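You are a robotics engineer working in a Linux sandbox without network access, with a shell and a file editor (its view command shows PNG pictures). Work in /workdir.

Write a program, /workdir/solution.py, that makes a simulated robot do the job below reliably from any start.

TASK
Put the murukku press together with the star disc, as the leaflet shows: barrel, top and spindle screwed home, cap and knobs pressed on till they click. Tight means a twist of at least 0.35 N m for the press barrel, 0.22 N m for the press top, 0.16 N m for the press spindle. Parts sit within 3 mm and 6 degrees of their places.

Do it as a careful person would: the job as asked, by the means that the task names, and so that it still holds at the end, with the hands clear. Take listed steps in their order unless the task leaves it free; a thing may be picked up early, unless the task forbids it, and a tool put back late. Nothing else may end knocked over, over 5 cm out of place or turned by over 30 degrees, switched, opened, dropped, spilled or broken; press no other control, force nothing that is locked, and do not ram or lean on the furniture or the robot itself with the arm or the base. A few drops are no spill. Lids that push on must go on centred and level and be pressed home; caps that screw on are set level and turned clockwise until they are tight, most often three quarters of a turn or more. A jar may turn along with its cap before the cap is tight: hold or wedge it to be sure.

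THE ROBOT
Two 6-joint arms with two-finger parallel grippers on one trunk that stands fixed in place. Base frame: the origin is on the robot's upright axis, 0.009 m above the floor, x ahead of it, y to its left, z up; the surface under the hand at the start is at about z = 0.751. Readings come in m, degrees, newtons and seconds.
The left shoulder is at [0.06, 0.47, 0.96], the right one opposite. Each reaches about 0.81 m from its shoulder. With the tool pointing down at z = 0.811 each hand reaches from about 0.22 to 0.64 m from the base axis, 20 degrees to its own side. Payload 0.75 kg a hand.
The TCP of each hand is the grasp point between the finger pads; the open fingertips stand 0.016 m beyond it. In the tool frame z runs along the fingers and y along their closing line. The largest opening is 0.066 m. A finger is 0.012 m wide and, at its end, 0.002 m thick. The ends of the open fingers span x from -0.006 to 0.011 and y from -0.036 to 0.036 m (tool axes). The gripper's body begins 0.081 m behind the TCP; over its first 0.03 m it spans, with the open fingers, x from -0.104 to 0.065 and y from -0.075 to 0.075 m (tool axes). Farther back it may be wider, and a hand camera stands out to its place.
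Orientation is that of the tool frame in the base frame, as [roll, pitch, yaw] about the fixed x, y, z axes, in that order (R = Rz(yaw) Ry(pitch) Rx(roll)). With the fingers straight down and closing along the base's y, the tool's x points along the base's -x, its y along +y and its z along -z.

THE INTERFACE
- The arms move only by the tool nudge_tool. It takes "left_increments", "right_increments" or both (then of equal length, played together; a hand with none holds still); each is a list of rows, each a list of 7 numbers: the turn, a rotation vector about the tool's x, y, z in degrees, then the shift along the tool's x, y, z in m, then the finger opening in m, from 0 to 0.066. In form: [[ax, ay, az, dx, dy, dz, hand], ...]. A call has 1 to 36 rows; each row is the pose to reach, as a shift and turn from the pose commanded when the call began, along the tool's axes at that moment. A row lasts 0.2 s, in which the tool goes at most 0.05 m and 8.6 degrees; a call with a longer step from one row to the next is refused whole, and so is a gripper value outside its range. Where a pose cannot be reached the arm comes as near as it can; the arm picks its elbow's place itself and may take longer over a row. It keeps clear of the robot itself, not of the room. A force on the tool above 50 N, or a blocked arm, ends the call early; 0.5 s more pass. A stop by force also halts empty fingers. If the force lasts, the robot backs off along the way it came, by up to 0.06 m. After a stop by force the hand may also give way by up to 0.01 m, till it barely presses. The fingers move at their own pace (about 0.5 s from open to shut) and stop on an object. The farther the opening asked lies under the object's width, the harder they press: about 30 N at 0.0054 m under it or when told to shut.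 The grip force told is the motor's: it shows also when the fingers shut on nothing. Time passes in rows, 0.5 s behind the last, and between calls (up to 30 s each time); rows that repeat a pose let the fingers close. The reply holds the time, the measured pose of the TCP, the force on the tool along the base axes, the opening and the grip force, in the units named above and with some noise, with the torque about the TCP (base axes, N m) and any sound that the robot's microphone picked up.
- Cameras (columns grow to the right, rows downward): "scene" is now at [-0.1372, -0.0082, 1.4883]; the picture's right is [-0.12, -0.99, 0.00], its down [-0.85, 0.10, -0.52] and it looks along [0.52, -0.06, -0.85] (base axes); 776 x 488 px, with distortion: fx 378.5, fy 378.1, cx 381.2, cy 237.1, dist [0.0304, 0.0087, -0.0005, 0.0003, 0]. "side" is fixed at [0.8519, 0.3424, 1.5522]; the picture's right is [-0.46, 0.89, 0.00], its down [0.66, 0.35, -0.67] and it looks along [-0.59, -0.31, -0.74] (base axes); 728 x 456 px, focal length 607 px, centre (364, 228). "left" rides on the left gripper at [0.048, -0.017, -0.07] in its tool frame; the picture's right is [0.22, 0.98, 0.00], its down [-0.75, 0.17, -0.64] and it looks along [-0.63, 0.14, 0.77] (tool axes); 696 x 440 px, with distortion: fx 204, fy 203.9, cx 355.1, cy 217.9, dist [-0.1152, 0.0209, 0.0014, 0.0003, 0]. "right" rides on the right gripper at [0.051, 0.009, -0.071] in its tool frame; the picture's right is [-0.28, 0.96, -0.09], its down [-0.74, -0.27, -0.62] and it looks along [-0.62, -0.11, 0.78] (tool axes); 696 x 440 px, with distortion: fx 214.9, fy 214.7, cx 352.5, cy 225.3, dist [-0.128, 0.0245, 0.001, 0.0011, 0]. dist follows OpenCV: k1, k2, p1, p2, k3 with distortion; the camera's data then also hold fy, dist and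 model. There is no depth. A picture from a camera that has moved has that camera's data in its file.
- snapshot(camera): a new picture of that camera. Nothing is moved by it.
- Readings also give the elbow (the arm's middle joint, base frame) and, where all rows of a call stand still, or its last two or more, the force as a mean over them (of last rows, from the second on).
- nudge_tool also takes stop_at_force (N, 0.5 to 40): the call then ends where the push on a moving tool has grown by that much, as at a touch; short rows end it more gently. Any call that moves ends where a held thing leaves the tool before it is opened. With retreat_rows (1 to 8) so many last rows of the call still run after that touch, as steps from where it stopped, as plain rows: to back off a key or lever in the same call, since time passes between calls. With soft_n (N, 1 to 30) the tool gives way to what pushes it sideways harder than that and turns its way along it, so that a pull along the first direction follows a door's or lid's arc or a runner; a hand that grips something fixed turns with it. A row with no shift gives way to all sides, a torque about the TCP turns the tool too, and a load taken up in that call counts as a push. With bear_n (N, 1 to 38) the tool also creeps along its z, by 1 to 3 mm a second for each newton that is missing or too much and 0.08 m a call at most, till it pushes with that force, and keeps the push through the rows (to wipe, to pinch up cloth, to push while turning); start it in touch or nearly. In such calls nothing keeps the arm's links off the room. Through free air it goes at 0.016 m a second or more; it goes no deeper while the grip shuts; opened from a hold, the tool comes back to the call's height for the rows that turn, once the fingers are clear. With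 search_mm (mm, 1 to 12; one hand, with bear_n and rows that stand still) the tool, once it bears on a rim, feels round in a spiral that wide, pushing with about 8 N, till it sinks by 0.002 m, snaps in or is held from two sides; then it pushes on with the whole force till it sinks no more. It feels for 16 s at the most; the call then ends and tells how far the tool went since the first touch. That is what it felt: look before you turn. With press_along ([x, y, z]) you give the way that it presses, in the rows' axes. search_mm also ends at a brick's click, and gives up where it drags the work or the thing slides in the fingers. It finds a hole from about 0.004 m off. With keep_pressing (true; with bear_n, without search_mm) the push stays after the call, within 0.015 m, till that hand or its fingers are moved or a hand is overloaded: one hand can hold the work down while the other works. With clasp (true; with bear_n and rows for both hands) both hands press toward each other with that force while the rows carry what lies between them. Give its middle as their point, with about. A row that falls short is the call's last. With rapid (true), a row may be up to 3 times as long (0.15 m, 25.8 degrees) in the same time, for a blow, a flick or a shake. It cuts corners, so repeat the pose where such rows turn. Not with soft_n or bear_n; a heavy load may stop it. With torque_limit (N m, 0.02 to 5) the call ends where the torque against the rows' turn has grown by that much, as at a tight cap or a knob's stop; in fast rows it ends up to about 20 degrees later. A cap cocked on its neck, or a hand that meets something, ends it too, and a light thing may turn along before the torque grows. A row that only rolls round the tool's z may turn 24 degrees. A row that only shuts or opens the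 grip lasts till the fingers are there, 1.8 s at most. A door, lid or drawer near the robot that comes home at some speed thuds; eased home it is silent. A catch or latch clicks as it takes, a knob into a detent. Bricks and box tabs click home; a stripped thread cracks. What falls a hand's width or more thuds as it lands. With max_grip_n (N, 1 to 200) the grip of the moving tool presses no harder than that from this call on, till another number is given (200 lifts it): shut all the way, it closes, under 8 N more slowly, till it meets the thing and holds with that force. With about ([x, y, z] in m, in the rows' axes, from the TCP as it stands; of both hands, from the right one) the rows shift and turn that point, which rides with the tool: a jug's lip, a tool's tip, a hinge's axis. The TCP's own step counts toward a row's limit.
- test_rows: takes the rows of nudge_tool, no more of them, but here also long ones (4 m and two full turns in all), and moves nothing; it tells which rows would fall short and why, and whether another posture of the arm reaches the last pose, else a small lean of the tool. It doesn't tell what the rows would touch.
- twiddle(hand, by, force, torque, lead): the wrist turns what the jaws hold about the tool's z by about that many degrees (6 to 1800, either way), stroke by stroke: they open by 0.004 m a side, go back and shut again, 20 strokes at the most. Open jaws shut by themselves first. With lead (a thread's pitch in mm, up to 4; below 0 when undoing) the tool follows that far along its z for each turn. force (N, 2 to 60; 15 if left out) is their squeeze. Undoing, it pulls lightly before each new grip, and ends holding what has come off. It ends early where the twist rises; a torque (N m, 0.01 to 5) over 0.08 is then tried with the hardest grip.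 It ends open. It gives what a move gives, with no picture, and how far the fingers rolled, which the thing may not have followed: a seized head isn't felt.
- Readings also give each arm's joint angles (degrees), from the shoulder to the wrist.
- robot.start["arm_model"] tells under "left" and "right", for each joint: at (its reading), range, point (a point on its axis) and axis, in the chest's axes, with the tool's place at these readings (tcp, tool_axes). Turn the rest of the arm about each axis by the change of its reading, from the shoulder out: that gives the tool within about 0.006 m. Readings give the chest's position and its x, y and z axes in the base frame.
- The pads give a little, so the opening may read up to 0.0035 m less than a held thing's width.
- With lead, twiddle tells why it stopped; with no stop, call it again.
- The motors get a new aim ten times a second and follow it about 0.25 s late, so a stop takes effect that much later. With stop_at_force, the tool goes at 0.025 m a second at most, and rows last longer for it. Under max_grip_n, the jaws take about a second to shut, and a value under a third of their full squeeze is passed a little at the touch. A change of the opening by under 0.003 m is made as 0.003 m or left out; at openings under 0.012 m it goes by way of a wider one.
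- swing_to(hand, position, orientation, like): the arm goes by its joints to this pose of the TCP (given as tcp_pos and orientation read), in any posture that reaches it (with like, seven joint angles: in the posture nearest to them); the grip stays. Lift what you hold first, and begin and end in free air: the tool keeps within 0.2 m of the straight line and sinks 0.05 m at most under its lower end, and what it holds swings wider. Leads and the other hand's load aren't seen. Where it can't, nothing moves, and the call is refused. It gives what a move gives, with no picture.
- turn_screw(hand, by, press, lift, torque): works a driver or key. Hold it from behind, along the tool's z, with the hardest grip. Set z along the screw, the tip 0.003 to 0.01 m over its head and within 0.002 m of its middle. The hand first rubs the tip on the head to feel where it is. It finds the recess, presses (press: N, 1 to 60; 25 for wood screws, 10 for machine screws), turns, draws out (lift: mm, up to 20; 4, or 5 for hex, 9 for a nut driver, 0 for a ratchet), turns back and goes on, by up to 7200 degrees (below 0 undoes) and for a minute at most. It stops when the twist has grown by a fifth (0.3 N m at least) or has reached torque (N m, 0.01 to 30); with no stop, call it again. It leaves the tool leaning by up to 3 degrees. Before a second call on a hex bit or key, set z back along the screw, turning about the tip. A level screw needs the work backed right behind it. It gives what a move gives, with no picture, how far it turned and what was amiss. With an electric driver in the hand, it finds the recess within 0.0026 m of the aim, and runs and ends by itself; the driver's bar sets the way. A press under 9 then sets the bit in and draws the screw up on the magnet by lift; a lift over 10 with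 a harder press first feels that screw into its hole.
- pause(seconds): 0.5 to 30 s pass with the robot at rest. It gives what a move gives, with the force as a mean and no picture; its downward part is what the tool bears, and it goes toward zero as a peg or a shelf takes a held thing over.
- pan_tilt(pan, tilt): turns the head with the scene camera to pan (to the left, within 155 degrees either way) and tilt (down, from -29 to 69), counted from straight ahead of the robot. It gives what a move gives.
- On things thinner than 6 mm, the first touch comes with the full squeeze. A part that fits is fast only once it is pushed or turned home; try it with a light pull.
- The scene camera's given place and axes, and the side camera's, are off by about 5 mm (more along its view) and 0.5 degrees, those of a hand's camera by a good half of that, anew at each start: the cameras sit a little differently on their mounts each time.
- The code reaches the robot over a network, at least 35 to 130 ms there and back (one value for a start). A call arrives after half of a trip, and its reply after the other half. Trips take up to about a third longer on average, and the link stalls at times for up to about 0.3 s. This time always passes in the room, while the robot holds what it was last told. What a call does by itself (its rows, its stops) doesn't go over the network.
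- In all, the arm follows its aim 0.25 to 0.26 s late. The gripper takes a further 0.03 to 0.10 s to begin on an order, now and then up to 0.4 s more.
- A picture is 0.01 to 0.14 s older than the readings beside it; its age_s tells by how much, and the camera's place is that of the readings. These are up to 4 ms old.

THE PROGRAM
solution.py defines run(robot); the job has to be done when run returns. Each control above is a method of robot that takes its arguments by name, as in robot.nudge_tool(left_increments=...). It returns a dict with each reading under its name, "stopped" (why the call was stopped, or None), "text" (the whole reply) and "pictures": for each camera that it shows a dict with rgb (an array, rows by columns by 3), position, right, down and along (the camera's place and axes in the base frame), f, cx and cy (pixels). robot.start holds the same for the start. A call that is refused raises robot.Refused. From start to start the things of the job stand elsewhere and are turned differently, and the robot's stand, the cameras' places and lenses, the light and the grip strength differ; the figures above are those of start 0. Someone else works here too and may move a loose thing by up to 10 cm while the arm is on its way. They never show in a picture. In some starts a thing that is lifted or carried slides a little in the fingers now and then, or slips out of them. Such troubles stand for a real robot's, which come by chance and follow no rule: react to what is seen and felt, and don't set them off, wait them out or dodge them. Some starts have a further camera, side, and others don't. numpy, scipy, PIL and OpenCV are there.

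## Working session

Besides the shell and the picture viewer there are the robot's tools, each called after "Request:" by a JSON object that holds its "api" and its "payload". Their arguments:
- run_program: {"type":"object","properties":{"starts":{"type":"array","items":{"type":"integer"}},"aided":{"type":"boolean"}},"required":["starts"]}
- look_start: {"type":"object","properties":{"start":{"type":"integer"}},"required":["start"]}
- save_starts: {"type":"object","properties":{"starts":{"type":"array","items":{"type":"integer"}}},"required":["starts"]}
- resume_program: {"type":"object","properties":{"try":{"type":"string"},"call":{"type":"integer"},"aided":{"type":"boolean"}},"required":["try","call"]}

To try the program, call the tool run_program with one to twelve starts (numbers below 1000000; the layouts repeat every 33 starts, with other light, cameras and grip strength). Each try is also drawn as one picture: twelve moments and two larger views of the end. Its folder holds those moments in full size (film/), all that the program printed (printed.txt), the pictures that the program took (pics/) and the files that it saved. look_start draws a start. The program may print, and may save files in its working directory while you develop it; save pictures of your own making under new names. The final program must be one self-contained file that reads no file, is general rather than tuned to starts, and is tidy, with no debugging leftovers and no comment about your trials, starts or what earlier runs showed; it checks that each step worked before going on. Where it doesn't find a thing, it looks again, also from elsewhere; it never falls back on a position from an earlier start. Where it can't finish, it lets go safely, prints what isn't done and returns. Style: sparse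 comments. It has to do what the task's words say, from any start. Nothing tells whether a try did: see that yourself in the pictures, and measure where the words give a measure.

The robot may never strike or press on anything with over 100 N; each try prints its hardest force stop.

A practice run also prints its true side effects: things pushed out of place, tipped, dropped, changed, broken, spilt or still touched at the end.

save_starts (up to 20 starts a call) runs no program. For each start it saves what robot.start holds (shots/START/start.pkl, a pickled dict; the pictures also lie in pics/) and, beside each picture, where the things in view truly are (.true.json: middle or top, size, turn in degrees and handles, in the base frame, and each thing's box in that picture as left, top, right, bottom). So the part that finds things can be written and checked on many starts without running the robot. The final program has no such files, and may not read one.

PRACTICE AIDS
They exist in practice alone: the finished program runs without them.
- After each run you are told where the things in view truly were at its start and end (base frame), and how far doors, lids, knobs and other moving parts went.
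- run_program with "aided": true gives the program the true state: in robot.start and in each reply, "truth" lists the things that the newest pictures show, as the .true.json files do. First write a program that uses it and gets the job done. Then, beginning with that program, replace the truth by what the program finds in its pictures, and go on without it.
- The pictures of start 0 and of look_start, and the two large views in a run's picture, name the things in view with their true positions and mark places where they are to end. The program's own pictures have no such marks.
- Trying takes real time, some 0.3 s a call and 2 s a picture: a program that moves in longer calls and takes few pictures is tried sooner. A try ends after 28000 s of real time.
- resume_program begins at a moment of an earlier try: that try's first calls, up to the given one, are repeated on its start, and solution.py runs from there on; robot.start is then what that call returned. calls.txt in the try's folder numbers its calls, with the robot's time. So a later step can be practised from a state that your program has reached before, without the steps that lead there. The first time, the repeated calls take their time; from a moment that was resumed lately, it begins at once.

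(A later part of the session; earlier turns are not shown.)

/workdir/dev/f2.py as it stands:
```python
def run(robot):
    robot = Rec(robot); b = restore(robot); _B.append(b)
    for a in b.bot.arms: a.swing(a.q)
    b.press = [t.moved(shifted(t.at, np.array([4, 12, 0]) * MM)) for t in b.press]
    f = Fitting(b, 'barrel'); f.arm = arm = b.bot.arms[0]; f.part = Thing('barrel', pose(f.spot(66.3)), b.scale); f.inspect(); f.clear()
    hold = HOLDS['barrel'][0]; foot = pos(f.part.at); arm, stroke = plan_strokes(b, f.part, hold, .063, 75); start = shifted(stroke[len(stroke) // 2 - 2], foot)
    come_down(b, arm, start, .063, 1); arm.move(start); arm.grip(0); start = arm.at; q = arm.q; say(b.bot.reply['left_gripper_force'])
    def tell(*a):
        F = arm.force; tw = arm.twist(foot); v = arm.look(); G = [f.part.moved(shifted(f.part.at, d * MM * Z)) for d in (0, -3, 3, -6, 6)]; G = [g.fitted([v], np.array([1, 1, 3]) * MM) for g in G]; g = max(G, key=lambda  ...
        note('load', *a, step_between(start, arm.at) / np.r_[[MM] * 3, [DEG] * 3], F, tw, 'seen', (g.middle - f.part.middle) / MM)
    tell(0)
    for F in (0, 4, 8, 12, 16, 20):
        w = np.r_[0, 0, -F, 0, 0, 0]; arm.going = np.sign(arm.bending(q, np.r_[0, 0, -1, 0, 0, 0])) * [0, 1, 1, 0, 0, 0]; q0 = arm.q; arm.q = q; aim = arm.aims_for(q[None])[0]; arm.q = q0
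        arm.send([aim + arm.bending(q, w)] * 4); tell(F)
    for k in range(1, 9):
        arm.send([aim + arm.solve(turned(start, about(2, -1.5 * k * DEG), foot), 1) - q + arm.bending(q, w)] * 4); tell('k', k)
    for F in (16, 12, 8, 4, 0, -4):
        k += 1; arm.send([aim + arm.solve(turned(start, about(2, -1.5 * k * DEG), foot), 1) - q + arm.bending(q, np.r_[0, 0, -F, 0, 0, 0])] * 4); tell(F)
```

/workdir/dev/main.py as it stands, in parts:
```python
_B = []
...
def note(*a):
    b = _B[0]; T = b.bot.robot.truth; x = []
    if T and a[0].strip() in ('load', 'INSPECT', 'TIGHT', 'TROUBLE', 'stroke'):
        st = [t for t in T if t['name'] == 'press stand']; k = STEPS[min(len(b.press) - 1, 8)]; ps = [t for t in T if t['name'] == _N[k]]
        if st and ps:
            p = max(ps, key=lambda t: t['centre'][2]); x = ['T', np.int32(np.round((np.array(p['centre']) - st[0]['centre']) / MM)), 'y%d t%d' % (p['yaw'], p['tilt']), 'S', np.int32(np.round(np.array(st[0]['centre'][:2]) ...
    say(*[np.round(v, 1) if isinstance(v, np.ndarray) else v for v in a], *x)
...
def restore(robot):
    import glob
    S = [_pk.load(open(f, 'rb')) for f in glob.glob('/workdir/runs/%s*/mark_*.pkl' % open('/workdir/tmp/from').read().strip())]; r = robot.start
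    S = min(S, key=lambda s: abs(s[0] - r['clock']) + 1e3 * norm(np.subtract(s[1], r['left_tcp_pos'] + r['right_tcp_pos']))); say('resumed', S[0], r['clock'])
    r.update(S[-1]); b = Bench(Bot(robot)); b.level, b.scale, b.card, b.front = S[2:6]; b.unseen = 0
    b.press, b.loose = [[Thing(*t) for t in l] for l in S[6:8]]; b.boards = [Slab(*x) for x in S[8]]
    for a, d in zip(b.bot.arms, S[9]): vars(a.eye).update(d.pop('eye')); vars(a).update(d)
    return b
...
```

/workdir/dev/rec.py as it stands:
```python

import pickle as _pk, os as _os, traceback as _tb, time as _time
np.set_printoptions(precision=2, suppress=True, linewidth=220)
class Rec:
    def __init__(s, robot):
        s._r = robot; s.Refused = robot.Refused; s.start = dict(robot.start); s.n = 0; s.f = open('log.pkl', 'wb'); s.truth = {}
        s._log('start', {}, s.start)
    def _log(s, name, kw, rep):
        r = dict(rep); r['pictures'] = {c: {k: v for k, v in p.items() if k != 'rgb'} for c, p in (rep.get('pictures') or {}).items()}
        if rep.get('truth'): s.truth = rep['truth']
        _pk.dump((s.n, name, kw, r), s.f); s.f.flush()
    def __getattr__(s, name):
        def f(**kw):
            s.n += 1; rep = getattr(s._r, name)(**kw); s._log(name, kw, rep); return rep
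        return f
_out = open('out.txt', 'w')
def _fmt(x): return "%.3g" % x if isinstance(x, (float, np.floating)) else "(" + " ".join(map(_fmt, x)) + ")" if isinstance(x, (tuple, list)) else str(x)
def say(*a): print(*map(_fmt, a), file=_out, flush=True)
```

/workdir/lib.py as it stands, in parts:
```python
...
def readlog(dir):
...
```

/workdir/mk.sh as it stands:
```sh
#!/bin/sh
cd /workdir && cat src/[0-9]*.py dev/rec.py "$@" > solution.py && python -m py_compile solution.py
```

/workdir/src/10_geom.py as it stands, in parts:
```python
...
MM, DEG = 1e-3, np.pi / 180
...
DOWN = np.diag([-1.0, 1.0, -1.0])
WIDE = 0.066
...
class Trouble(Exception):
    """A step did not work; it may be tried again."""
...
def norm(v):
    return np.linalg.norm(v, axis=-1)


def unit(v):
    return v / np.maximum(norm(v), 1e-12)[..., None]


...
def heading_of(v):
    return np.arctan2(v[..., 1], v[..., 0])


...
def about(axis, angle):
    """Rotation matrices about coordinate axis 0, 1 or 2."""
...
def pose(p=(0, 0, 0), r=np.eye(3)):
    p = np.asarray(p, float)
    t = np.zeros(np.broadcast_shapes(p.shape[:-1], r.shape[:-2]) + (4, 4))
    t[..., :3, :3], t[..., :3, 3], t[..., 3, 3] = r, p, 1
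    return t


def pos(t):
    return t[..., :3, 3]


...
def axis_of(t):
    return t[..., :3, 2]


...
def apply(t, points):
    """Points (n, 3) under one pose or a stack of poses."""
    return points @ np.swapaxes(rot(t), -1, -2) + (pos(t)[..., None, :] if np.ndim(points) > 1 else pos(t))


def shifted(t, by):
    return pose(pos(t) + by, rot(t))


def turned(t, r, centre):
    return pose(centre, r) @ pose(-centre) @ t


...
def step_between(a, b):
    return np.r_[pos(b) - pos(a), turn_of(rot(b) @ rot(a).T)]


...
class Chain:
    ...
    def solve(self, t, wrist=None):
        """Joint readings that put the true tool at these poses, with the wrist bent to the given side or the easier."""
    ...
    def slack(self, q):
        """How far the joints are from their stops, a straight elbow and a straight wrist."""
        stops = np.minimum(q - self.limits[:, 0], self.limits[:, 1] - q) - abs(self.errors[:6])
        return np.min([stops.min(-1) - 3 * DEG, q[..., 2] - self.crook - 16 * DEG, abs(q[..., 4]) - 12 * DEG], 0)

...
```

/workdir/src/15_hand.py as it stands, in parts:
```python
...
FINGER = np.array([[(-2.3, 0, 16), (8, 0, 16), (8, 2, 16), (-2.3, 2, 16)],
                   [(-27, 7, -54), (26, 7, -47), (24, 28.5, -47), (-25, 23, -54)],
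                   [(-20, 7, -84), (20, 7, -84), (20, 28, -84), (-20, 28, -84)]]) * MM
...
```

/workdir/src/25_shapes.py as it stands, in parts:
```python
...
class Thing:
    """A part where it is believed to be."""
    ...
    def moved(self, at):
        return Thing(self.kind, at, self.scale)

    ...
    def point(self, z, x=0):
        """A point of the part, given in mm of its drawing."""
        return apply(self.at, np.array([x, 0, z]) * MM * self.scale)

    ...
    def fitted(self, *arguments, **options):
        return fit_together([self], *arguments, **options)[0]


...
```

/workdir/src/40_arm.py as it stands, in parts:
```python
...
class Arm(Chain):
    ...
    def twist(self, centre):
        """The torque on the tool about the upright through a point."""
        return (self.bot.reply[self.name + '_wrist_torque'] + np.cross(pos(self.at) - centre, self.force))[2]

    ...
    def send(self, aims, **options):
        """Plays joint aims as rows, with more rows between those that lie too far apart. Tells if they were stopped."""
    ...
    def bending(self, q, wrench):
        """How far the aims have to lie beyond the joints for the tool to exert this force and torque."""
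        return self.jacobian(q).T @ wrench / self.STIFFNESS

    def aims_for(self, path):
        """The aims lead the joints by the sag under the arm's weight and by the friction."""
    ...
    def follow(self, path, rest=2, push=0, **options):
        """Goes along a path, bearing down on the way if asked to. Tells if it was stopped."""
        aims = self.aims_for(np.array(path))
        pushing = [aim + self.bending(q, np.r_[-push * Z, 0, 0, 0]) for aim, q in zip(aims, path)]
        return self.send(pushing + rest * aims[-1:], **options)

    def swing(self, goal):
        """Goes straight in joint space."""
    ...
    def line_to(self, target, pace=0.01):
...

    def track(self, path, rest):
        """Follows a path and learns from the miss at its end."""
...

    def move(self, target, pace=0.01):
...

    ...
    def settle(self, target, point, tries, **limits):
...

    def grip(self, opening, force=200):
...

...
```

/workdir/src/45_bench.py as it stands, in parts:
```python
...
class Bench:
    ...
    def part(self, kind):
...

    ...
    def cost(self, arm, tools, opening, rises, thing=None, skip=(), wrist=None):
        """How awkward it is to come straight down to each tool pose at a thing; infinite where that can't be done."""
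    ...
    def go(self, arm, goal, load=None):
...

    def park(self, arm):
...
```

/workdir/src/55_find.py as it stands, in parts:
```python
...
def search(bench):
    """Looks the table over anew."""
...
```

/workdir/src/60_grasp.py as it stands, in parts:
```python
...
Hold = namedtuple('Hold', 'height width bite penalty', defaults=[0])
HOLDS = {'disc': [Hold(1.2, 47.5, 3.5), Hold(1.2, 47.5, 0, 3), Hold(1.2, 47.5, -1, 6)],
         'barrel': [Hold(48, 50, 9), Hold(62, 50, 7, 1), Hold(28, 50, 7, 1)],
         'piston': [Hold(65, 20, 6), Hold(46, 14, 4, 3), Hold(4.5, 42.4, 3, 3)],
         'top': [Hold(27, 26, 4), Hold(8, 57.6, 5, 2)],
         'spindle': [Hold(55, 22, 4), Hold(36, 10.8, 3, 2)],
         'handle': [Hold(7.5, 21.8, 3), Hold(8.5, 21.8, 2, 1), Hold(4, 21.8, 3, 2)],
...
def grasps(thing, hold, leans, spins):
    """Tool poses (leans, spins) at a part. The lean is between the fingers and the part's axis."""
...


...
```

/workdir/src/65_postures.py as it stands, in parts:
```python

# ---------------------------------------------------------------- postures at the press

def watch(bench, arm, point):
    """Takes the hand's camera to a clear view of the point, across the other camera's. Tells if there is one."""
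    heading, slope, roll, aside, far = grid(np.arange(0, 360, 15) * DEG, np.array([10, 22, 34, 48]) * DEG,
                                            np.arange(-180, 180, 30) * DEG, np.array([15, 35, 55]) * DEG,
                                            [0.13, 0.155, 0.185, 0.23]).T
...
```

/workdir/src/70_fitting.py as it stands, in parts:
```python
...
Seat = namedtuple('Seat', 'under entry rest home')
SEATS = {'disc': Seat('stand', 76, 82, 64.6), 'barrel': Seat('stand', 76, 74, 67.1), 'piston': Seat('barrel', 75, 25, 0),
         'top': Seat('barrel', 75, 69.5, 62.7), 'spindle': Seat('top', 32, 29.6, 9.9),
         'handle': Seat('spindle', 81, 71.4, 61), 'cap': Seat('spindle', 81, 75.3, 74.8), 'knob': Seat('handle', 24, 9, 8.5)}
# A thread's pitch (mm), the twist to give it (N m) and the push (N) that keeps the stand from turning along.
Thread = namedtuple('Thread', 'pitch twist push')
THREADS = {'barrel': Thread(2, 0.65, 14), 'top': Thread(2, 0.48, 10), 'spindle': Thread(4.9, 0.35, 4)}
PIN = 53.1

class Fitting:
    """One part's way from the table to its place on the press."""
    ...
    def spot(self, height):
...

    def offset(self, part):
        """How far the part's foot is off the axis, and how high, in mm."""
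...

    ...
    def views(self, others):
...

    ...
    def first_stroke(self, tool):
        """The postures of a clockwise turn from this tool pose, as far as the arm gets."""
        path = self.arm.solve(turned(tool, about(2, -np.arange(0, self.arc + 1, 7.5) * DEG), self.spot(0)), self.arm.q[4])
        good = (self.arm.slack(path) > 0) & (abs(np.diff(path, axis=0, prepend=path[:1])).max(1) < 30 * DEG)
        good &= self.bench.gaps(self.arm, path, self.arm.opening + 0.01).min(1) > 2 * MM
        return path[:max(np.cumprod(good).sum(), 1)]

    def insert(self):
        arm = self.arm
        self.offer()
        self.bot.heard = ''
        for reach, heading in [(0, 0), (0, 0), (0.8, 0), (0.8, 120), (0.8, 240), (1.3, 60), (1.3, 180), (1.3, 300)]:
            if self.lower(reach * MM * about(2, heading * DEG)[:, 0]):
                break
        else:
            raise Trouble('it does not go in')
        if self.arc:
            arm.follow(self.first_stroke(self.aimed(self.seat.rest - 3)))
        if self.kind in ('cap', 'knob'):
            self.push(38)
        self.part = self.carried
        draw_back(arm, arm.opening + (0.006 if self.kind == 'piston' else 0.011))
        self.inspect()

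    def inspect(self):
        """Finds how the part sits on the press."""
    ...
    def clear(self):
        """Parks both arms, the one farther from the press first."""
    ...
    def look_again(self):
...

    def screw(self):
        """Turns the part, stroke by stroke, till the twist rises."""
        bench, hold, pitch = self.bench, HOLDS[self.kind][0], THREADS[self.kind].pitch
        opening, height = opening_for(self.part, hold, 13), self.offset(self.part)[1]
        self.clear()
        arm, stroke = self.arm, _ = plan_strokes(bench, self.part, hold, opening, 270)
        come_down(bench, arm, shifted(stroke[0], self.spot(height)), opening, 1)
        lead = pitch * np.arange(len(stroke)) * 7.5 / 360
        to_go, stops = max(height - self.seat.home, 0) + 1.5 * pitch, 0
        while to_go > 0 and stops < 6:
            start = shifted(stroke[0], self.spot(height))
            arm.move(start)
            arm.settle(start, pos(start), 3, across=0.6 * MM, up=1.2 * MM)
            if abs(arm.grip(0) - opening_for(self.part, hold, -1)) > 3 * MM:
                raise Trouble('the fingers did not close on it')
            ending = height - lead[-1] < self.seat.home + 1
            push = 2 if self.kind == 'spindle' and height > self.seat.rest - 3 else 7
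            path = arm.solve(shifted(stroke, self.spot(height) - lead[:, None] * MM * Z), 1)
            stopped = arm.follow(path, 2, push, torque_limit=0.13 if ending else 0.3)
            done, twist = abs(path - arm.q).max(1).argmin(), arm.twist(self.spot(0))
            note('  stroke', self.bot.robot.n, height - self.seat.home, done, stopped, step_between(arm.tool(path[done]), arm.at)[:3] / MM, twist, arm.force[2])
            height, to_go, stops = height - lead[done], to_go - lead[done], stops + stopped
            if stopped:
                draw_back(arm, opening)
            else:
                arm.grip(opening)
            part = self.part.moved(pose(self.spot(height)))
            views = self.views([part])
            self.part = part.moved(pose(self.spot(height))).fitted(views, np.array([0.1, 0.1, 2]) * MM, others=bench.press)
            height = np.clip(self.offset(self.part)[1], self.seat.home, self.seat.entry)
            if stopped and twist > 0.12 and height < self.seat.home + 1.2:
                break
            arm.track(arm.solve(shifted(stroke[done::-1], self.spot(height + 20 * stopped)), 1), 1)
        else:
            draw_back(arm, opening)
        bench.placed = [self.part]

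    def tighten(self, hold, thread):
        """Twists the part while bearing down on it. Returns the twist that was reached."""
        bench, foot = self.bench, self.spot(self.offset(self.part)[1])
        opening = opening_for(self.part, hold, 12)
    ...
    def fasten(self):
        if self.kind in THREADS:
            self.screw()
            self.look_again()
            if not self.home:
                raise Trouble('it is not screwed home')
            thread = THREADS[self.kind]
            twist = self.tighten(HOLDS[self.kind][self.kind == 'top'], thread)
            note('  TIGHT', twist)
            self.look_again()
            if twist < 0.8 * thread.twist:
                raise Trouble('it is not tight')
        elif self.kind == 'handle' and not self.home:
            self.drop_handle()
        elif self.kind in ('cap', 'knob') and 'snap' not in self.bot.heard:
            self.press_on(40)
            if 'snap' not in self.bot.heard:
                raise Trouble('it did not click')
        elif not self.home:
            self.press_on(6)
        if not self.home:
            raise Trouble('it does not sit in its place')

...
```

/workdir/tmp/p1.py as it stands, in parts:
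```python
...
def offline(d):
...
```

View /workdir/tmp/a.png

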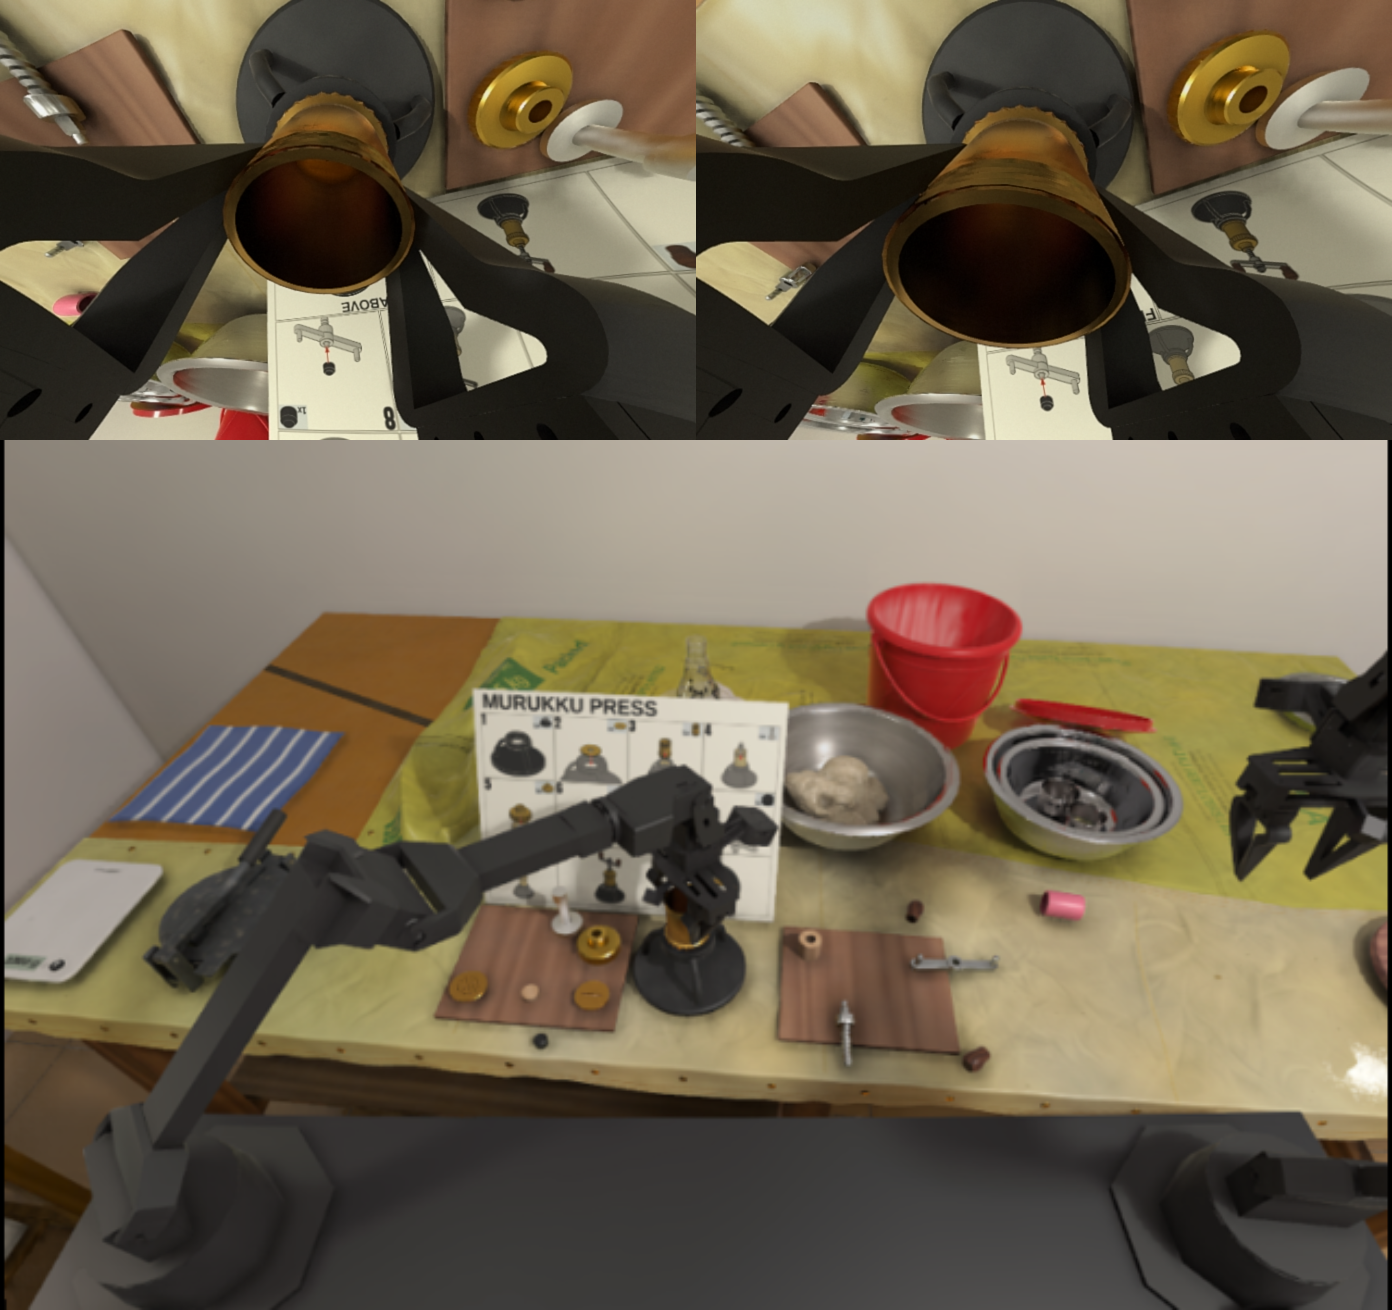

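```bash
cd /workdir && cat > dev/f3.py <<'E'
def run(robot):
    robot = Rec(robot); b = restore(robot); _B.append(b)
    for a in b.bot.arms: a.swing(a.q)
    b.press = [t.moved(shifted(t.at, np.array([4, 12, 0]) * MM)) for t in b.press]
    f = Fitting(b, 'barrel'); f.arm = arm = b.bot.arms[0]; f.part = Thing('barrel', pose(f.spot(66.3)), b.scale); f.inspect(); f.clear(); say(b.scale)
    U = np.r_[[MM] * 3, [DEG] * 3]
    for hold, lean, Fs in ((Hold(70, 50, 4), 0, (5, 10, 15, 20, 25)), (Hold(22, 50, 4), 0, (10, 20, 30)), (Hold(50, 50, 7), 35, (5, 10, 15, 20, 25))):
        say('==', hold, lean); f.part = f.part.moved(pose(f.spot(66.3))); foot = pos(f.part.at); h = heading_of(foot - arm.shoulder); e = about(2, h)[:, 0]
        start = grasps(f.part, hold, [lean * DEG], np.array([h]))[0, 0]
        b.go(arm, arm.solve(shifted(start, .07 * Z), 1)); arm.grip(.065); arm.move(start); arm.settle(start, pos(start), 2); o = arm.grip(0); start = arm.at; q = arm.q; say(o, q / DEG)
        def tell(*a):
            F = arm.force; say(*a, np.round(step_between(start, arm.at) / U, 1), F[2] - .3 * F @ e, arm.twist(foot), arm.opening / MM)
        arm.going = np.sign(arm.bending(q, np.r_[0, 0, -1, 0, 0, 0])) * [0, 1, 1, 0, 0, 0]; aim = arm.aims_for(q[None])[0]
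        for F in Fs:
            w = np.r_[0, 0, -F, 0, 0, 0]; arm.send([aim + arm.bending(q, w)] * 4); tell(F)
        for k in range(1, 7):
            arm.send([aim + arm.solve(turned(start, about(2, -2 * k * DEG), foot), 1) - q + arm.bending(q, w)] * 4); tell('k')
        arm.going *= 0; arm.follow([arm.q]); arm.grip(.065); arm.move(shifted(start, .06 * Z)); f.views([f.part]); note('load')
E
./mk.sh dev/main.py dev/f3.py
```

```text
(no output)
```

Request:
{"api": "resume_program", "payload": {"try": "029_start6", "call": 232, "aided": true}}

```text
start 6: the program ran to its end; ended at 482 s after 67 calls; force stops 0; side effects: none; picture: runs/031_start6/film.png
truly, at the start (base frame, m): press stand middle [0.423, 0.034, 0.793], turned -95.0 degrees; star disc middle [0.373, 0.252, 0.772], turned 77.0 degrees; press piston middle [0.491, 0.217, 0.798], turned 92.0 degrees; cross handle middle [0.42, -0.31, 0.774], turned 94.0 degrees; press barrel middle [0.5, 0.3, 0.8], turned 1.0 degrees; press top middle [0.453, 0.168, 0.778], turned -162.0 degrees; press spindle middle [0.314, -0.15, 0.771], turned -139.0 degrees; spindle cap middle [0.31, 0.224, 0.76], turned 15.0 degrees; wooden knob middle [0.516, -0.275, 0.766], turned 159.0 degrees; wooden knob middle [0.281, -0.304, 0.766], turned -144.0 degrees; spindle board middle [0.392, -0.187, 0.773], turned -96.0 degrees; ribbon disc middle [0.369, 0.167, 0.772], turned -95.0 degrees; murukku leaflet middle [0.617, 0.128, 0.887], turned -95.0 degrees; disc board middle [0.429, 0.243, 0.762], turned -95.0 degrees; pinhole disc middle [0.383, 0.328, 0.772], turned -95.0 degrees; big kneading bowl middle [0.741, -0.196, 0.811], turned -95.0 degrees
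truly, at the end (base frame, m): press stand middle [0.404, 0.062, 0.793], turned 97.0 degrees; star disc middle [0.403, 0.062, 0.82], turned 129.0 degrees; press piston middle [0.491, 0.225, 0.798], turned 91.0 degrees; cross handle middle [0.42, -0.31, 0.774], turned 94.0 degrees; press barrel middle [0.404, 0.062, 0.859], turned 163.0 degrees; press top middle [0.452, 0.176, 0.778], turned -163.0 degrees; press spindle middle [0.314, -0.15, 0.771], turned -139.0 degrees; spindle cap middle [0.31, 0.224, 0.76], turned 15.0 degrees; wooden knob middle [0.516, -0.275, 0.766], turned 159.0 degrees; wooden knob middle [0.281, -0.304, 0.766], turned -144.0 degrees; ribbon disc middle [0.369, 0.176, 0.772], turned -96.0 degrees; murukku leaflet middle [0.617, 0.128, 0.887], turned -95.0 degrees; disc board middle [0.429, 0.252, 0.762], turned -96.0 degrees; spindle board middle [0.392, -0.187, 0.773], turned -96.0 degrees; pinhole disc middle [0.384, 0.337, 0.772], turned -96.0 degrees; bottle cap middle [0.521, -0.49, 0.772], turned -13.0 degrees
truly, parts that move: press lever turns from 0 (shut) to 140 (open) degrees: -0 at the start, -0 to -0 on the way, -0 at the end; press plate turns from 0 (shut) to 112 (open) degrees: -0 at the start, -0 to -0 on the way, -0 at the end
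```

```bash
cd /workdir && ./show 031
```

```text
## /workdir/runs/031_start6/out.txt
resumed 164 386
 INSPECT 5 0.5 -0.802 0.465 0.536 T [ 0 0 66] y-178 t0 S [422 41] y114
1.01
== (70 50 4 0) 0
0.0493 [-50.39 49.23 43.06 2.2 88.28 1.17]
5 [-0.1 -0.2 -0.8 -0.2 -0.1 0.5] 12.7 0.176 49.3
10 [-0.1 -0.2 -0.8 -0.2 -0.1 0.5] 16.4 0.167 49.3
15 [ -2.4 2.7 -10.4 0.7 0.6 0.5] 16.9 0.109 48.4
20 [ -3.9 4. -23.6 1.7 1.6 0.3] 17.9 0.112 48.4
25 [ -4.9 5.3 -33.2 2.6 2.1 0.2] 14.6 0.0411 48.4
k [ -5.3 5.9 -35.5 2.8 2.4 -1.3] 14.2 0.143 48.4
k [ -5.9 6.2 -36.5 3.1 2.8 -2.8] 13.4 0.311 48.4
k [ -6.5 6.7 -37.1 3.3 3.1 -4.7] 15.1 0.279 48.4
k [ -6.4 6.5 -37.8 3.2 3.1 -6.7] 12.7 0.386 48.4
k [ -6.4 6.7 -39.8 3.1 3.2 -8.6] 12.1 0.295 48.4
k [ -6.7 7.4 -40.8 3.2 3.4 -10.6] 12 0.322 48.6
load T [ 0 0 66] y170 t0 S [419 44] y102
== (22 50 4 0) 0
0.0549 [-50.47 50.96 48.82 2.17 81.21 1.55]
10 [-0.5 1.6 -2.9 0.4 0. -0.5] 13.2 -0.162 54.4
20 [-1. 2.3 -6.8 0.7 0.4 -0.6] 26.3 -0.071 54.4
30 [-1. 2.5 -6.7 0.7 0.4 -0.6] 35.3 -0.117 54.4
k [-1. 2.5 -6.7 0.6 0.4 -0.6] 33.4 0.398 54.4
k [-1. 2.6 -6.7 0.7 0.4 -1.3] 33.8 0.593 54.4
k [-0.8 2.8 -6.9 0.6 0.4 -3.5] 36.6 0.64 54.4
k [-1. 3.7 -7. 0.8 0.5 -6. ] 37.9 0.498 54.4
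k [-1.1 3.9 -7. 0.7 0.4 -7.3] 36.8 0.682 54.4
k [ -1.9 4.9 -6.8 1. 0.6 -10. ] 32.9 0.465 54.4
load T [ 0 0 66] y165 t0 S [417 50] y98
== (50 50 7 0) 35
0.0493 [-50.32 26.53 95.77 2.88 23.09 0.17]
5 [-0. 0.2 -0. 0.1 0. 0. ] 9.3 -0.0778 49.3
10 [-0.6 2.2 -1.5 0.7 0.4 0.2] 13.1 -0.142 49.1
15 [-4. 5.4 -9.4 2.1 1.4 -0.2] 14.9 -0.0444 48.4
20 [ -7. 9.4 -15.6 3.1 2.4 0.1] 18 -0.0329 48.4
25 [ -9.2 12. -18.7 3.5 2.9 0.5] 20.1 0.0669 48.4
k [-11.5 12.9 -22. 4. 3.3 -2.3] 23.3 0.322 48.4
k [-11.8 13. -22. 4. 3.3 -4.3] 26.6 0.404 48.4
k [-12. 13.1 -21.9 4. 3.3 -6.7] 27.2 0.465 48.4
k [-12.5 13.3 -21.7 3.8 3.3 -9. ] 27 0.397 48.4
k [-13.3 13.4 -21.6 3.7 3.3 -11.4] 26.8 0.366 48.4
k [-14.5 13.9 -21.6 3.6 3.5 -13.6] 27.7 0.346 48.4
load T [ 0 0 66] y163 t0 S [404 62] y97
```

```bash
cd /workdir && ./py -c "
from lib import *
L=readlog('runs/029_start6')
for l in L:
    if l[3].get('stopped') or (l[2].get('torque_limit')): print(l[0],len(l[2].get('left_increments',[])),l[2].get('torque_limit'),l[3]['clock'],l[3]['stopped'],l[3]['left_joint angles'],l[3]['left_wrist_torque'],l[3]['left_opening'],l[3].get('heard'))
"
```

```text
53 36 0.3 235.0 None [51.4, 50.1, 0.0, 45.7, -2.3, 84.9, -100.1] [0.52, 0.3, 0.05] 0.0482 None
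54 10 0.3 237.6 None [51.2, 49.4, 0.0, 47.1, -2.3, 84.3, -160.2] [0.2, -0.02, 0.07] 0.0482 None
61 36 0.3 261.8 stopped in row 31 (left hand): the torque grew by the amount asked; the commanded pose is now the measured one [51.2, 51.2, 0.0, 44.2, -2.3, 85.7, -47.9] [0.09, 0.03, -0.01] 0.0484 None
70 36 0.13 286.0 None [51.2, 49.5, 0.0, 47.5, -2.3, 83.9, -100.1] [-0.05, -0.16, 0.09] 0.0482 None
71 10 0.13 288.6 None [51.0, 49.3, 0.0, 47.8, -2.4, 83.9, -160.4] [0.47, -0.11, 0.07] 0.0482 None
78 36 0.13 314.9 None [51.1, 49.5, 0.0, 47.6, -2.3, 83.7, -99.7] [0.02, 0.15, 0.23] 0.0491 None
79 10 0.13 317.5 None [50.7, 49.0, 0.0, 48.5, -2.4, 83.1, -160.4] [0.35, 0.02, 0.17] 0.0491 None
86 36 0.13 339.9 stopped in row 32 (left hand): the torque grew by the amount asked; the commanded pose is now the measured one [50.7, 50.5, 0.0, 46.6, -2.6, 84.1, -52.3] [0.34, 0.13, -0.22] 0.0484 None
97 36 0.13 367.5 None [50.6, 49.2, 0.0, 48.3, -2.4, 83.4, -100.3] [0.22, 0.13, 0.23] 0.0482 None
98 10 0.13 370.1 None [50.4, 48.6, 0.0, 49.4, -2.5, 82.9, -160.7] [-0.19, -0.26, 0.15] 0.0482 None
```

```bash
cd /workdir && cat tmp/p1.py | head -30; cat lib.py | head -40; ls tmp/b*.pkl
```

```text
from lib import *
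class FR:
    Refused=KeyError; n=0
    def __init__(s,st): s.start=st
def offline(d):
    L=readlog('runs/026_start%s'%d); st=L[0][3]
    for c,p in st['pictures'].items(): p['rgb']=cv2.imread(p['file'])[...,::-1]
    bot=Bot(FR(st)); b=Bench(bot); E=pickle.load(open('runs/026_start%s/cal.pkl'%d,'rb'))[3]
    for a in bot.arms:
        a.errors=E[a.name]; a.q=a.parked
        def sw(g,a=a): a.q=g
        a.swing=sw; a.grip=lambda o,a=a:st.__setitem__(a.name+'_opening',o)
    b.level,b.scale,b.card,b.front,(P,Lo),B=pickle.load(open('tmp/b%s.pkl'%d,'rb')); b.unseen=0
    b.press=[Thing(*t) for t in P]; b.loose=[Thing(*t) for t in Lo]; b.boards=[Slab(*x) for x in B]
    star=[t for t in truth_of(int(d)) if t['name']=='star disc'][0]['centre']
    for t in b.loose:
        if t.kind=='disc' and norm(t.middle-star)>.02: t.kind='spare disc'
    return b
if __name__=='__main__':
  for d in sys.argv[1:]:
    b=offline(d); o=[]; t0=time.process_time()
    for kind in STEPS:
        f=Fitting(b,kind); things=[t for t in b.loose if t.kind==kind]; g=min((plan_grasp(b,t,f.onward) for t in things),key=lambda g:g.cost); x=''; th=g.thing or things[0]
        if g.cost>18:
            c,first,rest=min((plan_shift(b,t,f.onward) for t in things),key=lambda p:p[0]); x='[%.0f>shift %.0f]'%(g.cost,c)
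            if c+6<g.cost: b.loose.remove(first.thing); b.loose.append(rest); g=plan_grasp(b,rest,f.onward); th=rest
        if g.arm:
            a=f.arm=g.arm; G=inverse(g.thing.at)@g.tool; lean=np.arctan2(-G[2,0],-G[2,2])/DEG; NOTES.clear()
            try:
                a.grip(g.opening+.01); b.go(a,a.solve(shifted(g.tool,.045*Z),a.solve(g.tool)[4])); b.loose.remove(th); a.load=th.moved(inverse(G)); a.hold=g.hold; a.grip(opening_for(th,g.hold,0))
import glob as _g, pickle, time, sys, os
for _f in sorted(_g.glob('/workdir/src/[0-9]*.py')): exec(compile(open(_f).read(), _f, 'exec'))
np.set_printoptions(precision=2,suppress=True,linewidth=200)
from tmp.tab import load as truth_of
def readlog(dir):
    L=[]; f=open(dir+'/log.pkl','rb')
    while True:
        try: L.append(pickle.load(f))
        except EOFError: break
    files={c:sorted(_g.glob(f'{dir}/pics/*_{c}.png'),key=lambda x:int(os.path.basename(x).split('_')[0])) for c in('left','right','scene','side')}
    for l in L:
        for c,p in l[3]['pictures'].items(): p['file']=files[c].pop(0) if files[c] else None
    return L
def logviews(L,ch):
    V=[]
    for n,name,kw,r in L:
        if 'left_joint angles' in r: last=r
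        for c,p in r['pictures'].items():
            if name=='start': continue
            k=ch.get(c); v=View(dict(p,rgb=cv2.imread(p['file'])[...,::-1]),k,k and k.joints(last),k and last[c+'_opening']); v.n=n; v.truth=r.get('truth'); v.file=p['file']; V.append(v)
    return V
def mont(ims,c,f='/workdir/tmp/a.png'):
    H=max(i.shape[0] for i in ims);W=max(i.shape[1] for i in ims);n=-(-len(ims)//c); o=np.zeros((n*H,c*W,3),np.uint8)
    for k,i in enumerate(ims): o[k//c*H:k//c*H+i.shape[0],k%c*W:k%c*W+i.shape[1]]=i
    cv2.imwrite(f,o[...,::-1])
def surveyed(dir):
    """calibrated survey views, cached"""
    L=readlog(dir); st=L[0][3]; ch={n:Chain(st,n) for n in('left','right')}
    V=logviews(L,ch); V=V[:29]; f=dir+'/cal.pkl'
    if not os.path.exists(f):
        card=find_card(V[0])[0]; r=calibrate(V,list(ch.values()),card); pickle.dump((card,r,[v.pose for v in V],{n:c.errors for n,c in ch.items()}),open(f,'wb'))
    card,r,P,E=pickle.load(open(f,'rb'))
    for v,p in zip(V,P): v.pose=p
    for n in ch: ch[n].errors=E[n]
    for v in V[1:]: v.mask_fingers()
    return V,ch,card_through(r[0],card),r
NAMES={'press stand':'stand','star disc':'disc','pinhole disc':'disc','ribbon disc':'disc','press piston':'piston','cross handle':'handle','press barrel':'barrel','press top':'top','press spindle':'spindle','spindle cap':'cap','wooden knob':'knob','disc board':'tray','spindle board':'board'}
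def trues(st):
    o={}
    for t in truth_of(st):
tmp/b1.pkl
tmp/b11.pkl
tmp/b12.pkl
tmp/b15.pkl
tmp/b17.pkl
tmp/b3.pkl
tmp/b4.pkl
tmp/b5.pkl
tmp/b6.pkl
tmp/b7.pkl
```

```bash
cd /workdir && cat > tmp/p2.py <<'E'
from tmp.p1 import *
b=offline('6')
for st in range(20):
    c=[t for t in truth_of(st) if t['name']=='press stand'][0]['centre']; o=[]
    for z in (66+17+18,66+63+16+18,66+63+10+61+18):
        best=99
        for a in b.bot.arms:
            p=np.array([c[0],c[1],c[2]-.038+z*MM]); h=heading_of(p-a.shoulder); l=np.arange(0,60,1.)
            q=a.solve(pose(p,about(2,h)@about(1,-l*DEG)@DOWN),1); best=min(best,l[a.slack(q)>1*DEG].min(initial=99))
        o.append(int(best))
    print(st,np.round(c[:2],2),'%.2f'%min(norm((c-a.shoulder)[:2]) for a in b.bot.arms),o)
a=b.bot.arms[0];print(a.upper,a.fore,a.hand,a.crook/DEG,a.limits/DEG)
E
./py tmp/p2.py
```

```text
0 [ 0.41 -0.03] 0.56 [0, 0, 1]
1 [0.41 0.06] 0.54 [0, 0, 0]
2 [0.43 0.03] 0.57 [0, 0, 5]
3 [ 0.42 -0.05] 0.55 [0, 0, 0]
4 [ 0.51 -0.15] 0.55 [0, 0, 0]
5 [ 0.46 -0.08] 0.55 [0, 0, 0]
6 [0.42 0.03] 0.57 [0, 0, 2]
7 [ 0.43 -0.03] 0.58 [0, 0, 5]
8 [ 0.39 -0.13] 0.47 [0, 0, 0]
9 [ 0.47 -0.01] 0.62 [8, 11, 16]
10 [0.51 0.05] 0.62 [8, 12, 17]
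11 [0.42 0.08] 0.53 [0, 0, 0]
12 [0.44 0.03] 0.57 [0, 1, 6]
13 [ 0.45 -0.12] 0.52 [0, 0, 0]
14 [ 0.4  -0.09] 0.51 [0, 0, 0]
15 [ 0.41 -0.15] 0.47 [0, 0, 0]
16 [ 0.54 -0.04] 0.64 [15, 19, 24]
17 [ 0.52 -0.06] 0.61 [7, 11, 17]
18 [ 0.43 -0.11] 0.51 [0, 0, 0]
19 [ 0.46 -0.02] 0.60 [2, 6, 11]
0.3058863350985133 0.2999578970455687 0.19981063535257576 11.236293202759072 [[-175.  175.]
 [-104.   70.]
 [   2.  178.]
 [-175.  175.]
 [-105.  126.]
 [-175.  175.]]
```

```bash
cd /workdir && cat > tmp/ed.py <<'E'
import re
def sub(f,a,b,n=1):
    f=[x for x in __import__('glob').glob('/workdir/src/%s*'%f)][0] if f[0].isdigit() else f
    s=open(f).read(); assert s.count(a)>=1,('missing',a); assert n==0 or s.count(a)==n,('count',s.count(a),a); open(f,'w').write(s.replace(a,b))
def fun(f,name,new):
    """replace a def (function or method) by new text"""
    f=[x for x in __import__('glob').glob('/workdir/src/%s*'%f)][0]
    s=open(f).read(); m=re.search(r'^( *)def %s\(.*\n(?:(?:\1 +.*)?\n)*'%name,s,re.M); assert m,name
    old=m.group(0); tail=old[len(old.rstrip('\n')):]
    open(f,'w').write(s.replace(old,new.strip('\n')+tail if new else ''))
E
cat > tmp/e.py <<'E'
from tmp.ed import *
fun('65','plan_strokes','''
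def plan_strokes(bench, part, ledge, opening):
    """The arm that can turn the part best with its fingertips just over a ledge, and the tool poses of its clockwise
    stroke, from the part's foot."""
    best = (-np.inf,)
    for arm in bench.bot.arms:
        for lean in np.arange(0, 61, 6) * DEG:
            tools = grasps(part.moved(pose(pos(part.at))), Hold(ledge, 0, 3), [lean], -np.arange(0, 360, STRIDE) * DEG)[0]
            tools = shifted(tools, (part.point(ledge + 2.5)[2] - apply(tools[0], FINGER[0])[:, 2].min()) * Z)
            q, costs = arm.solve(tools, 1), bench.cost(arm, tools, opening, (0, 0.012), wrist=1)
            good = np.isfinite(costs) & (arm.slack(q) > 3 * DEG) & (abs(q - np.roll(q, 1, 0)).max(1) < 24 * DEG)
            runs, count = ndimage.label(np.tile(good, 2))
            if count:
                run = np.flatnonzero(runs == np.bincount(runs)[1:].argmax() + 1) % len(good)
                merit = 3 * min(len(run) * STRIDE, 60) + len(run) * STRIDE - 1.5 * lean / DEG
                if merit > best[0] and len(run) > 4:
                    best = merit, arm, shifted(tools[run], -pos(part.at)), lean
    if len(best) == 1:
        raise Trouble('no hand can turn it')
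    note('  strokes', best[1].name, len(best[2]) * 7.5, best[3] / DEG)
    return best[1:3]
''')
fun('65','come_down','''
def come_down(bench, arm, tool, opening, rise=0.02, wrist=None):
    bench.park(arm.other)
    arm.grip(opening)
    bench.go(arm, arm.solve(shifted(tool, rise * Z), arm.solve(tool, wrist)[4]))
''')
fun('65','draw_back','''
def draw_back(arm, opening, rise=0.024):
    """Lets go and lifts the hand; a swing on the spot makes its aim known again after a stop."""
    arm.grip(opening)
    arm.load = None
    path = arm.line_to(shifted(arm.at, rise * Z), 0.006)
    arm.follow(path, 1)
    arm.swing(path[-1])
''')
sub('65','''postures at the press

''','''postures at the press

STRIDE = 7.5


''')
sub('70',"Seat('stand', 76, 74, 67.1)","Seat('stand', 76, 72.8, 66.3)")
sub('70','''# A thread's pitch (mm), the twist to give it (N m) and the push (N) that keeps the stand from turning along.
Thread = namedtuple('Thread', 'pitch twist push')
THREADS = {'barrel': Thread(2, 0.65, 14), 'top': Thread(2, 0.48, 10), 'spindle': Thread(4.9, 0.35, 4)}
''','''# A thread's pitch, the ledge that the fingertips bear on and the width over it (mm), and the twist when tight (N m).
Thread = namedtuple('Thread', 'pitch ledge width tight')
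THREADS = {'barrel': Thread(2, 17, 50, 0.35), 'top': Thread(2, 16, 26, 0.22), 'spindle': Thread(4.9, 61, 10.6, 0.16)}
''')
fun('70','screw','''
    def screw(self):
        """Turns the part, stroke by stroke, down its thread and tight."""
        bench, (pitch, ledge, width, tight), home = self.bench, THREADS[self.kind], self.seat.home
        width, height = width * MM * bench.scale, self.offset(self.part)[1]
        opening, rise = min(width + 0.014, WIDE), self.part.height - ledge * MM + 0.01
        self.clear()
        arm, stroke = self.arm, _ = plan_strokes(bench, self.part, ledge, opening)
        # The twist is read true only with the wrist in the plane of the arm.
        aside = np.cross(axis_of(stroke), unit(self.spot(0) - arm.shoulder))[:, 2]
        probe = np.argmin(abs(aside[1:-1]) - 1e-4 * np.arange(len(stroke) - 2))
        lead, counted, tries = pitch * STRIDE / 360, height, 0
        for number in range(60):
            to_go = int((min(height, counted + 1) - home) / lead)
            ending = to_go < len(stroke) + 4
            first, last = (max(probe - max(to_go, 10), 0), probe) if ending else (0, len(stroke) - 1)
            start = shifted(stroke[first], self.spot(height))
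            if number:
                arm.track(arm.solve(shifted(stroke[first:done + 1][::-1], self.spot(height + 4)), 1), 0)
            else:
                come_down(bench, arm, start, opening, rise, 1)
            arm.move(start)
            arm.settle(start, pos(start), 3, across=0.6 * MM, up=MM)
            if abs(arm.grip(0) - width + MM) > 3 * MM:
                raise Trouble('the fingers did not close on it')
            sunk = lead * np.arange(last - first + 1)
            path = arm.solve(shifted(stroke[first:last + 1], self.spot(height) - sunk[:, None] * MM * Z), 1)
            if arm.follow(path, 2, 4):
                raise Trouble(self.bot.reply['stopped'])
            height, counted, done = height - sunk[-1], counted - sunk[-1], last
            note('  stroke', self.bot.robot.n, height + sunk[-1] - home, last - first, step_between(arm.tool(path[-1]), arm.at)[:3] / MM, arm.twist(self.spot(0)), arm.opening / MM)
            twist = self.tighten(tight + 0.17) if ending and min(height, counted + 1) < home + 0.6 else 0
            tries += twist > 0.2
            if twist > tight + 0.17 - 0.04 * tries or tries > 3 or counted < home - 1 - 1.5 * pitch:
                break
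            arm.grip(opening)
            part = self.part.moved(pose(self.spot(max(height, home))))
            views = self.views([part])
            part = part.moved(pose(self.spot(max(height, home))))
            self.part = part.fitted(views, np.array([0.1, 0.1, 2]) * MM, others=bench.press)
            height = np.clip(self.offset(self.part)[1], home, self.seat.entry)
        draw_back(arm, opening, rise)
        self.part = self.part.moved(pose(self.spot(max(height, home))))
        bench.placed = [self.part]
        note('  TIGHT', twist)
        return twist >= tight
''')
fun('70','tighten','''
    def tighten(self, wanted):
        """Twists the gripped part, bearing down so that the stand does not turn along. Returns the twist that it took."""
        arm, foot, start, twists = self.arm, self.spot(0), self.arm.at, [0]
        arm.bias, arm.going = np.zeros(6), np.zeros(6)
        ahead = arm.aims_for(arm.q[None])[0] - arm.q
        for step in range(14):
            tool = turned(start, about(2, -1.25 * step * DEG), foot)
            drift = pos(arm.at) - pos(tool)
            q = arm.solve(shifted(tool, max(drift[2], -6 * MM) * Z), 1)
            force = -min(10 + 4 * step, 14 + 45 * max(twists), 36) * Z - 0.5 * drift * [1, 1, 0] / MM
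            if arm.send([q + ahead + arm.bending(q, np.r_[force, 0, 0, 0])] * 4):
                raise Trouble(self.bot.reply['stopped'])
            twists.append(arm.twist(foot))
            note('    twist', step, arm.twist(foot), force[2], arm.force[2], (step_between(start, arm.at) / np.r_[[MM] * 3, [DEG] * 3])[[0, 1, 2, 5]])
            if min(twists[-2:]) > wanted or step > 2 and max(twists[-2:]) < 0.14:
                break
        arm.send([arm.q + ahead] * 2)
        return sorted(twists)[-2]
''')
sub('70','''            self.screw()
            self.look_again()
            if not self.home:
                raise Trouble('it is not screwed home')
            thread = THREADS[self.kind]
            twist = self.tighten(HOLDS[self.kind][self.kind == 'top'], thread)
            note('  TIGHT', twist)
            self.look_again()
            if twist < 0.8 * thread.twist:
''','''            tight = self.screw()
            self.look_again()
            if not tight:
''')
sub('70',"self.arc + 1, 7.5)","self.arc + 1, STRIDE)")
E
./py tmp/e.py && ./mk.sh dev/main.py
```

```text
(no output)
```

Request:
{"api": "resume_program", "payload": {"try": "028_start6", "call": 122, "aided": true}}

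```text
start 6: the program ran to its end; ended at 1095 s after 601 calls; force stops 0; side effects: the hand isn't clear of mp handle; picture: runs/032_start6/film.png
truly, at the start (base frame, m): press stand middle [0.423, 0.034, 0.793], turned -95.0 degrees; star disc middle [0.373, 0.252, 0.772], turned 77.0 degrees; press piston middle [0.491, 0.217, 0.798], turned 92.0 degrees; cross handle middle [0.42, -0.31, 0.774], turned 94.0 degrees; press barrel middle [0.5, 0.3, 0.8], turned 1.0 degrees; press top middle [0.453, 0.168, 0.778], turned -162.0 degrees; press spindle middle [0.314, -0.15, 0.771], turned -139.0 degrees; spindle cap middle [0.31, 0.224, 0.76], turned 15.0 degrees; wooden knob middle [0.516, -0.275, 0.766], turned 159.0 degrees; wooden knob middle [0.281, -0.304, 0.766], turned -144.0 degrees; spindle board middle [0.392, -0.187, 0.773], turned -96.0 degrees; ribbon disc middle [0.369, 0.167, 0.772], turned -95.0 degrees; murukku leaflet middle [0.617, 0.128, 0.887], turned -95.0 degrees; disc board middle [0.429, 0.243, 0.762], turned -95.0 degrees; pinhole disc middle [0.383, 0.328, 0.772], turned -95.0 degrees; big kneading bowl middle [0.741, -0.196, 0.811], turned -95.0 degrees
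truly, at the end (base frame, m): press stand middle [0.41, 0.048, 0.793], turned 6.0 degrees; star disc middle [0.412, 0.049, 0.82], turned 38.0 degrees; press piston middle [0.41, 0.049, 0.858], turned -118.0 degrees; cross handle middle [0.41, 0.048, 0.969], turned 33.0 degrees; press barrel middle [0.41, 0.048, 0.859], turned 66.0 degrees; press top middle [0.41, 0.048, 0.901], turned 46.0 degrees; press spindle middle [0.41, 0.048, 0.935], turned -142.0 degrees; spindle cap middle [0.31, 0.224, 0.76], turned 15.0 degrees; wooden knob middle [0.516, -0.275, 0.766], turned 159.0 degrees; wooden knob middle [0.281, -0.304, 0.766], turned -144.0 degrees; murukku leaflet middle [0.617, 0.128, 0.887], turned -95.0 degrees; ribbon disc middle [0.369, 0.167, 0.772], turned -95.0 degrees; disc board middle [0.429, 0.243, 0.762], turned -95.0 degrees; spindle board middle [0.392, -0.187, 0.773], turned -96.0 degrees; pinhole disc middle [0.383, 0.328, 0.772], turned -95.0 degrees; bottle cap middle [0.521, -0.49, 0.772], turned -13.0 degrees
truly, parts that move: press lever turns from 0 (shut) to 140 (open) degrees: -0 at the start, -0 to -0 on the way, -0 at the end; press plate turns from 0 (shut) to 112 (open) degrees: -0 at the start, -0 to -0 on the way, -0 at the end
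handle: there is no free way for the arm
```

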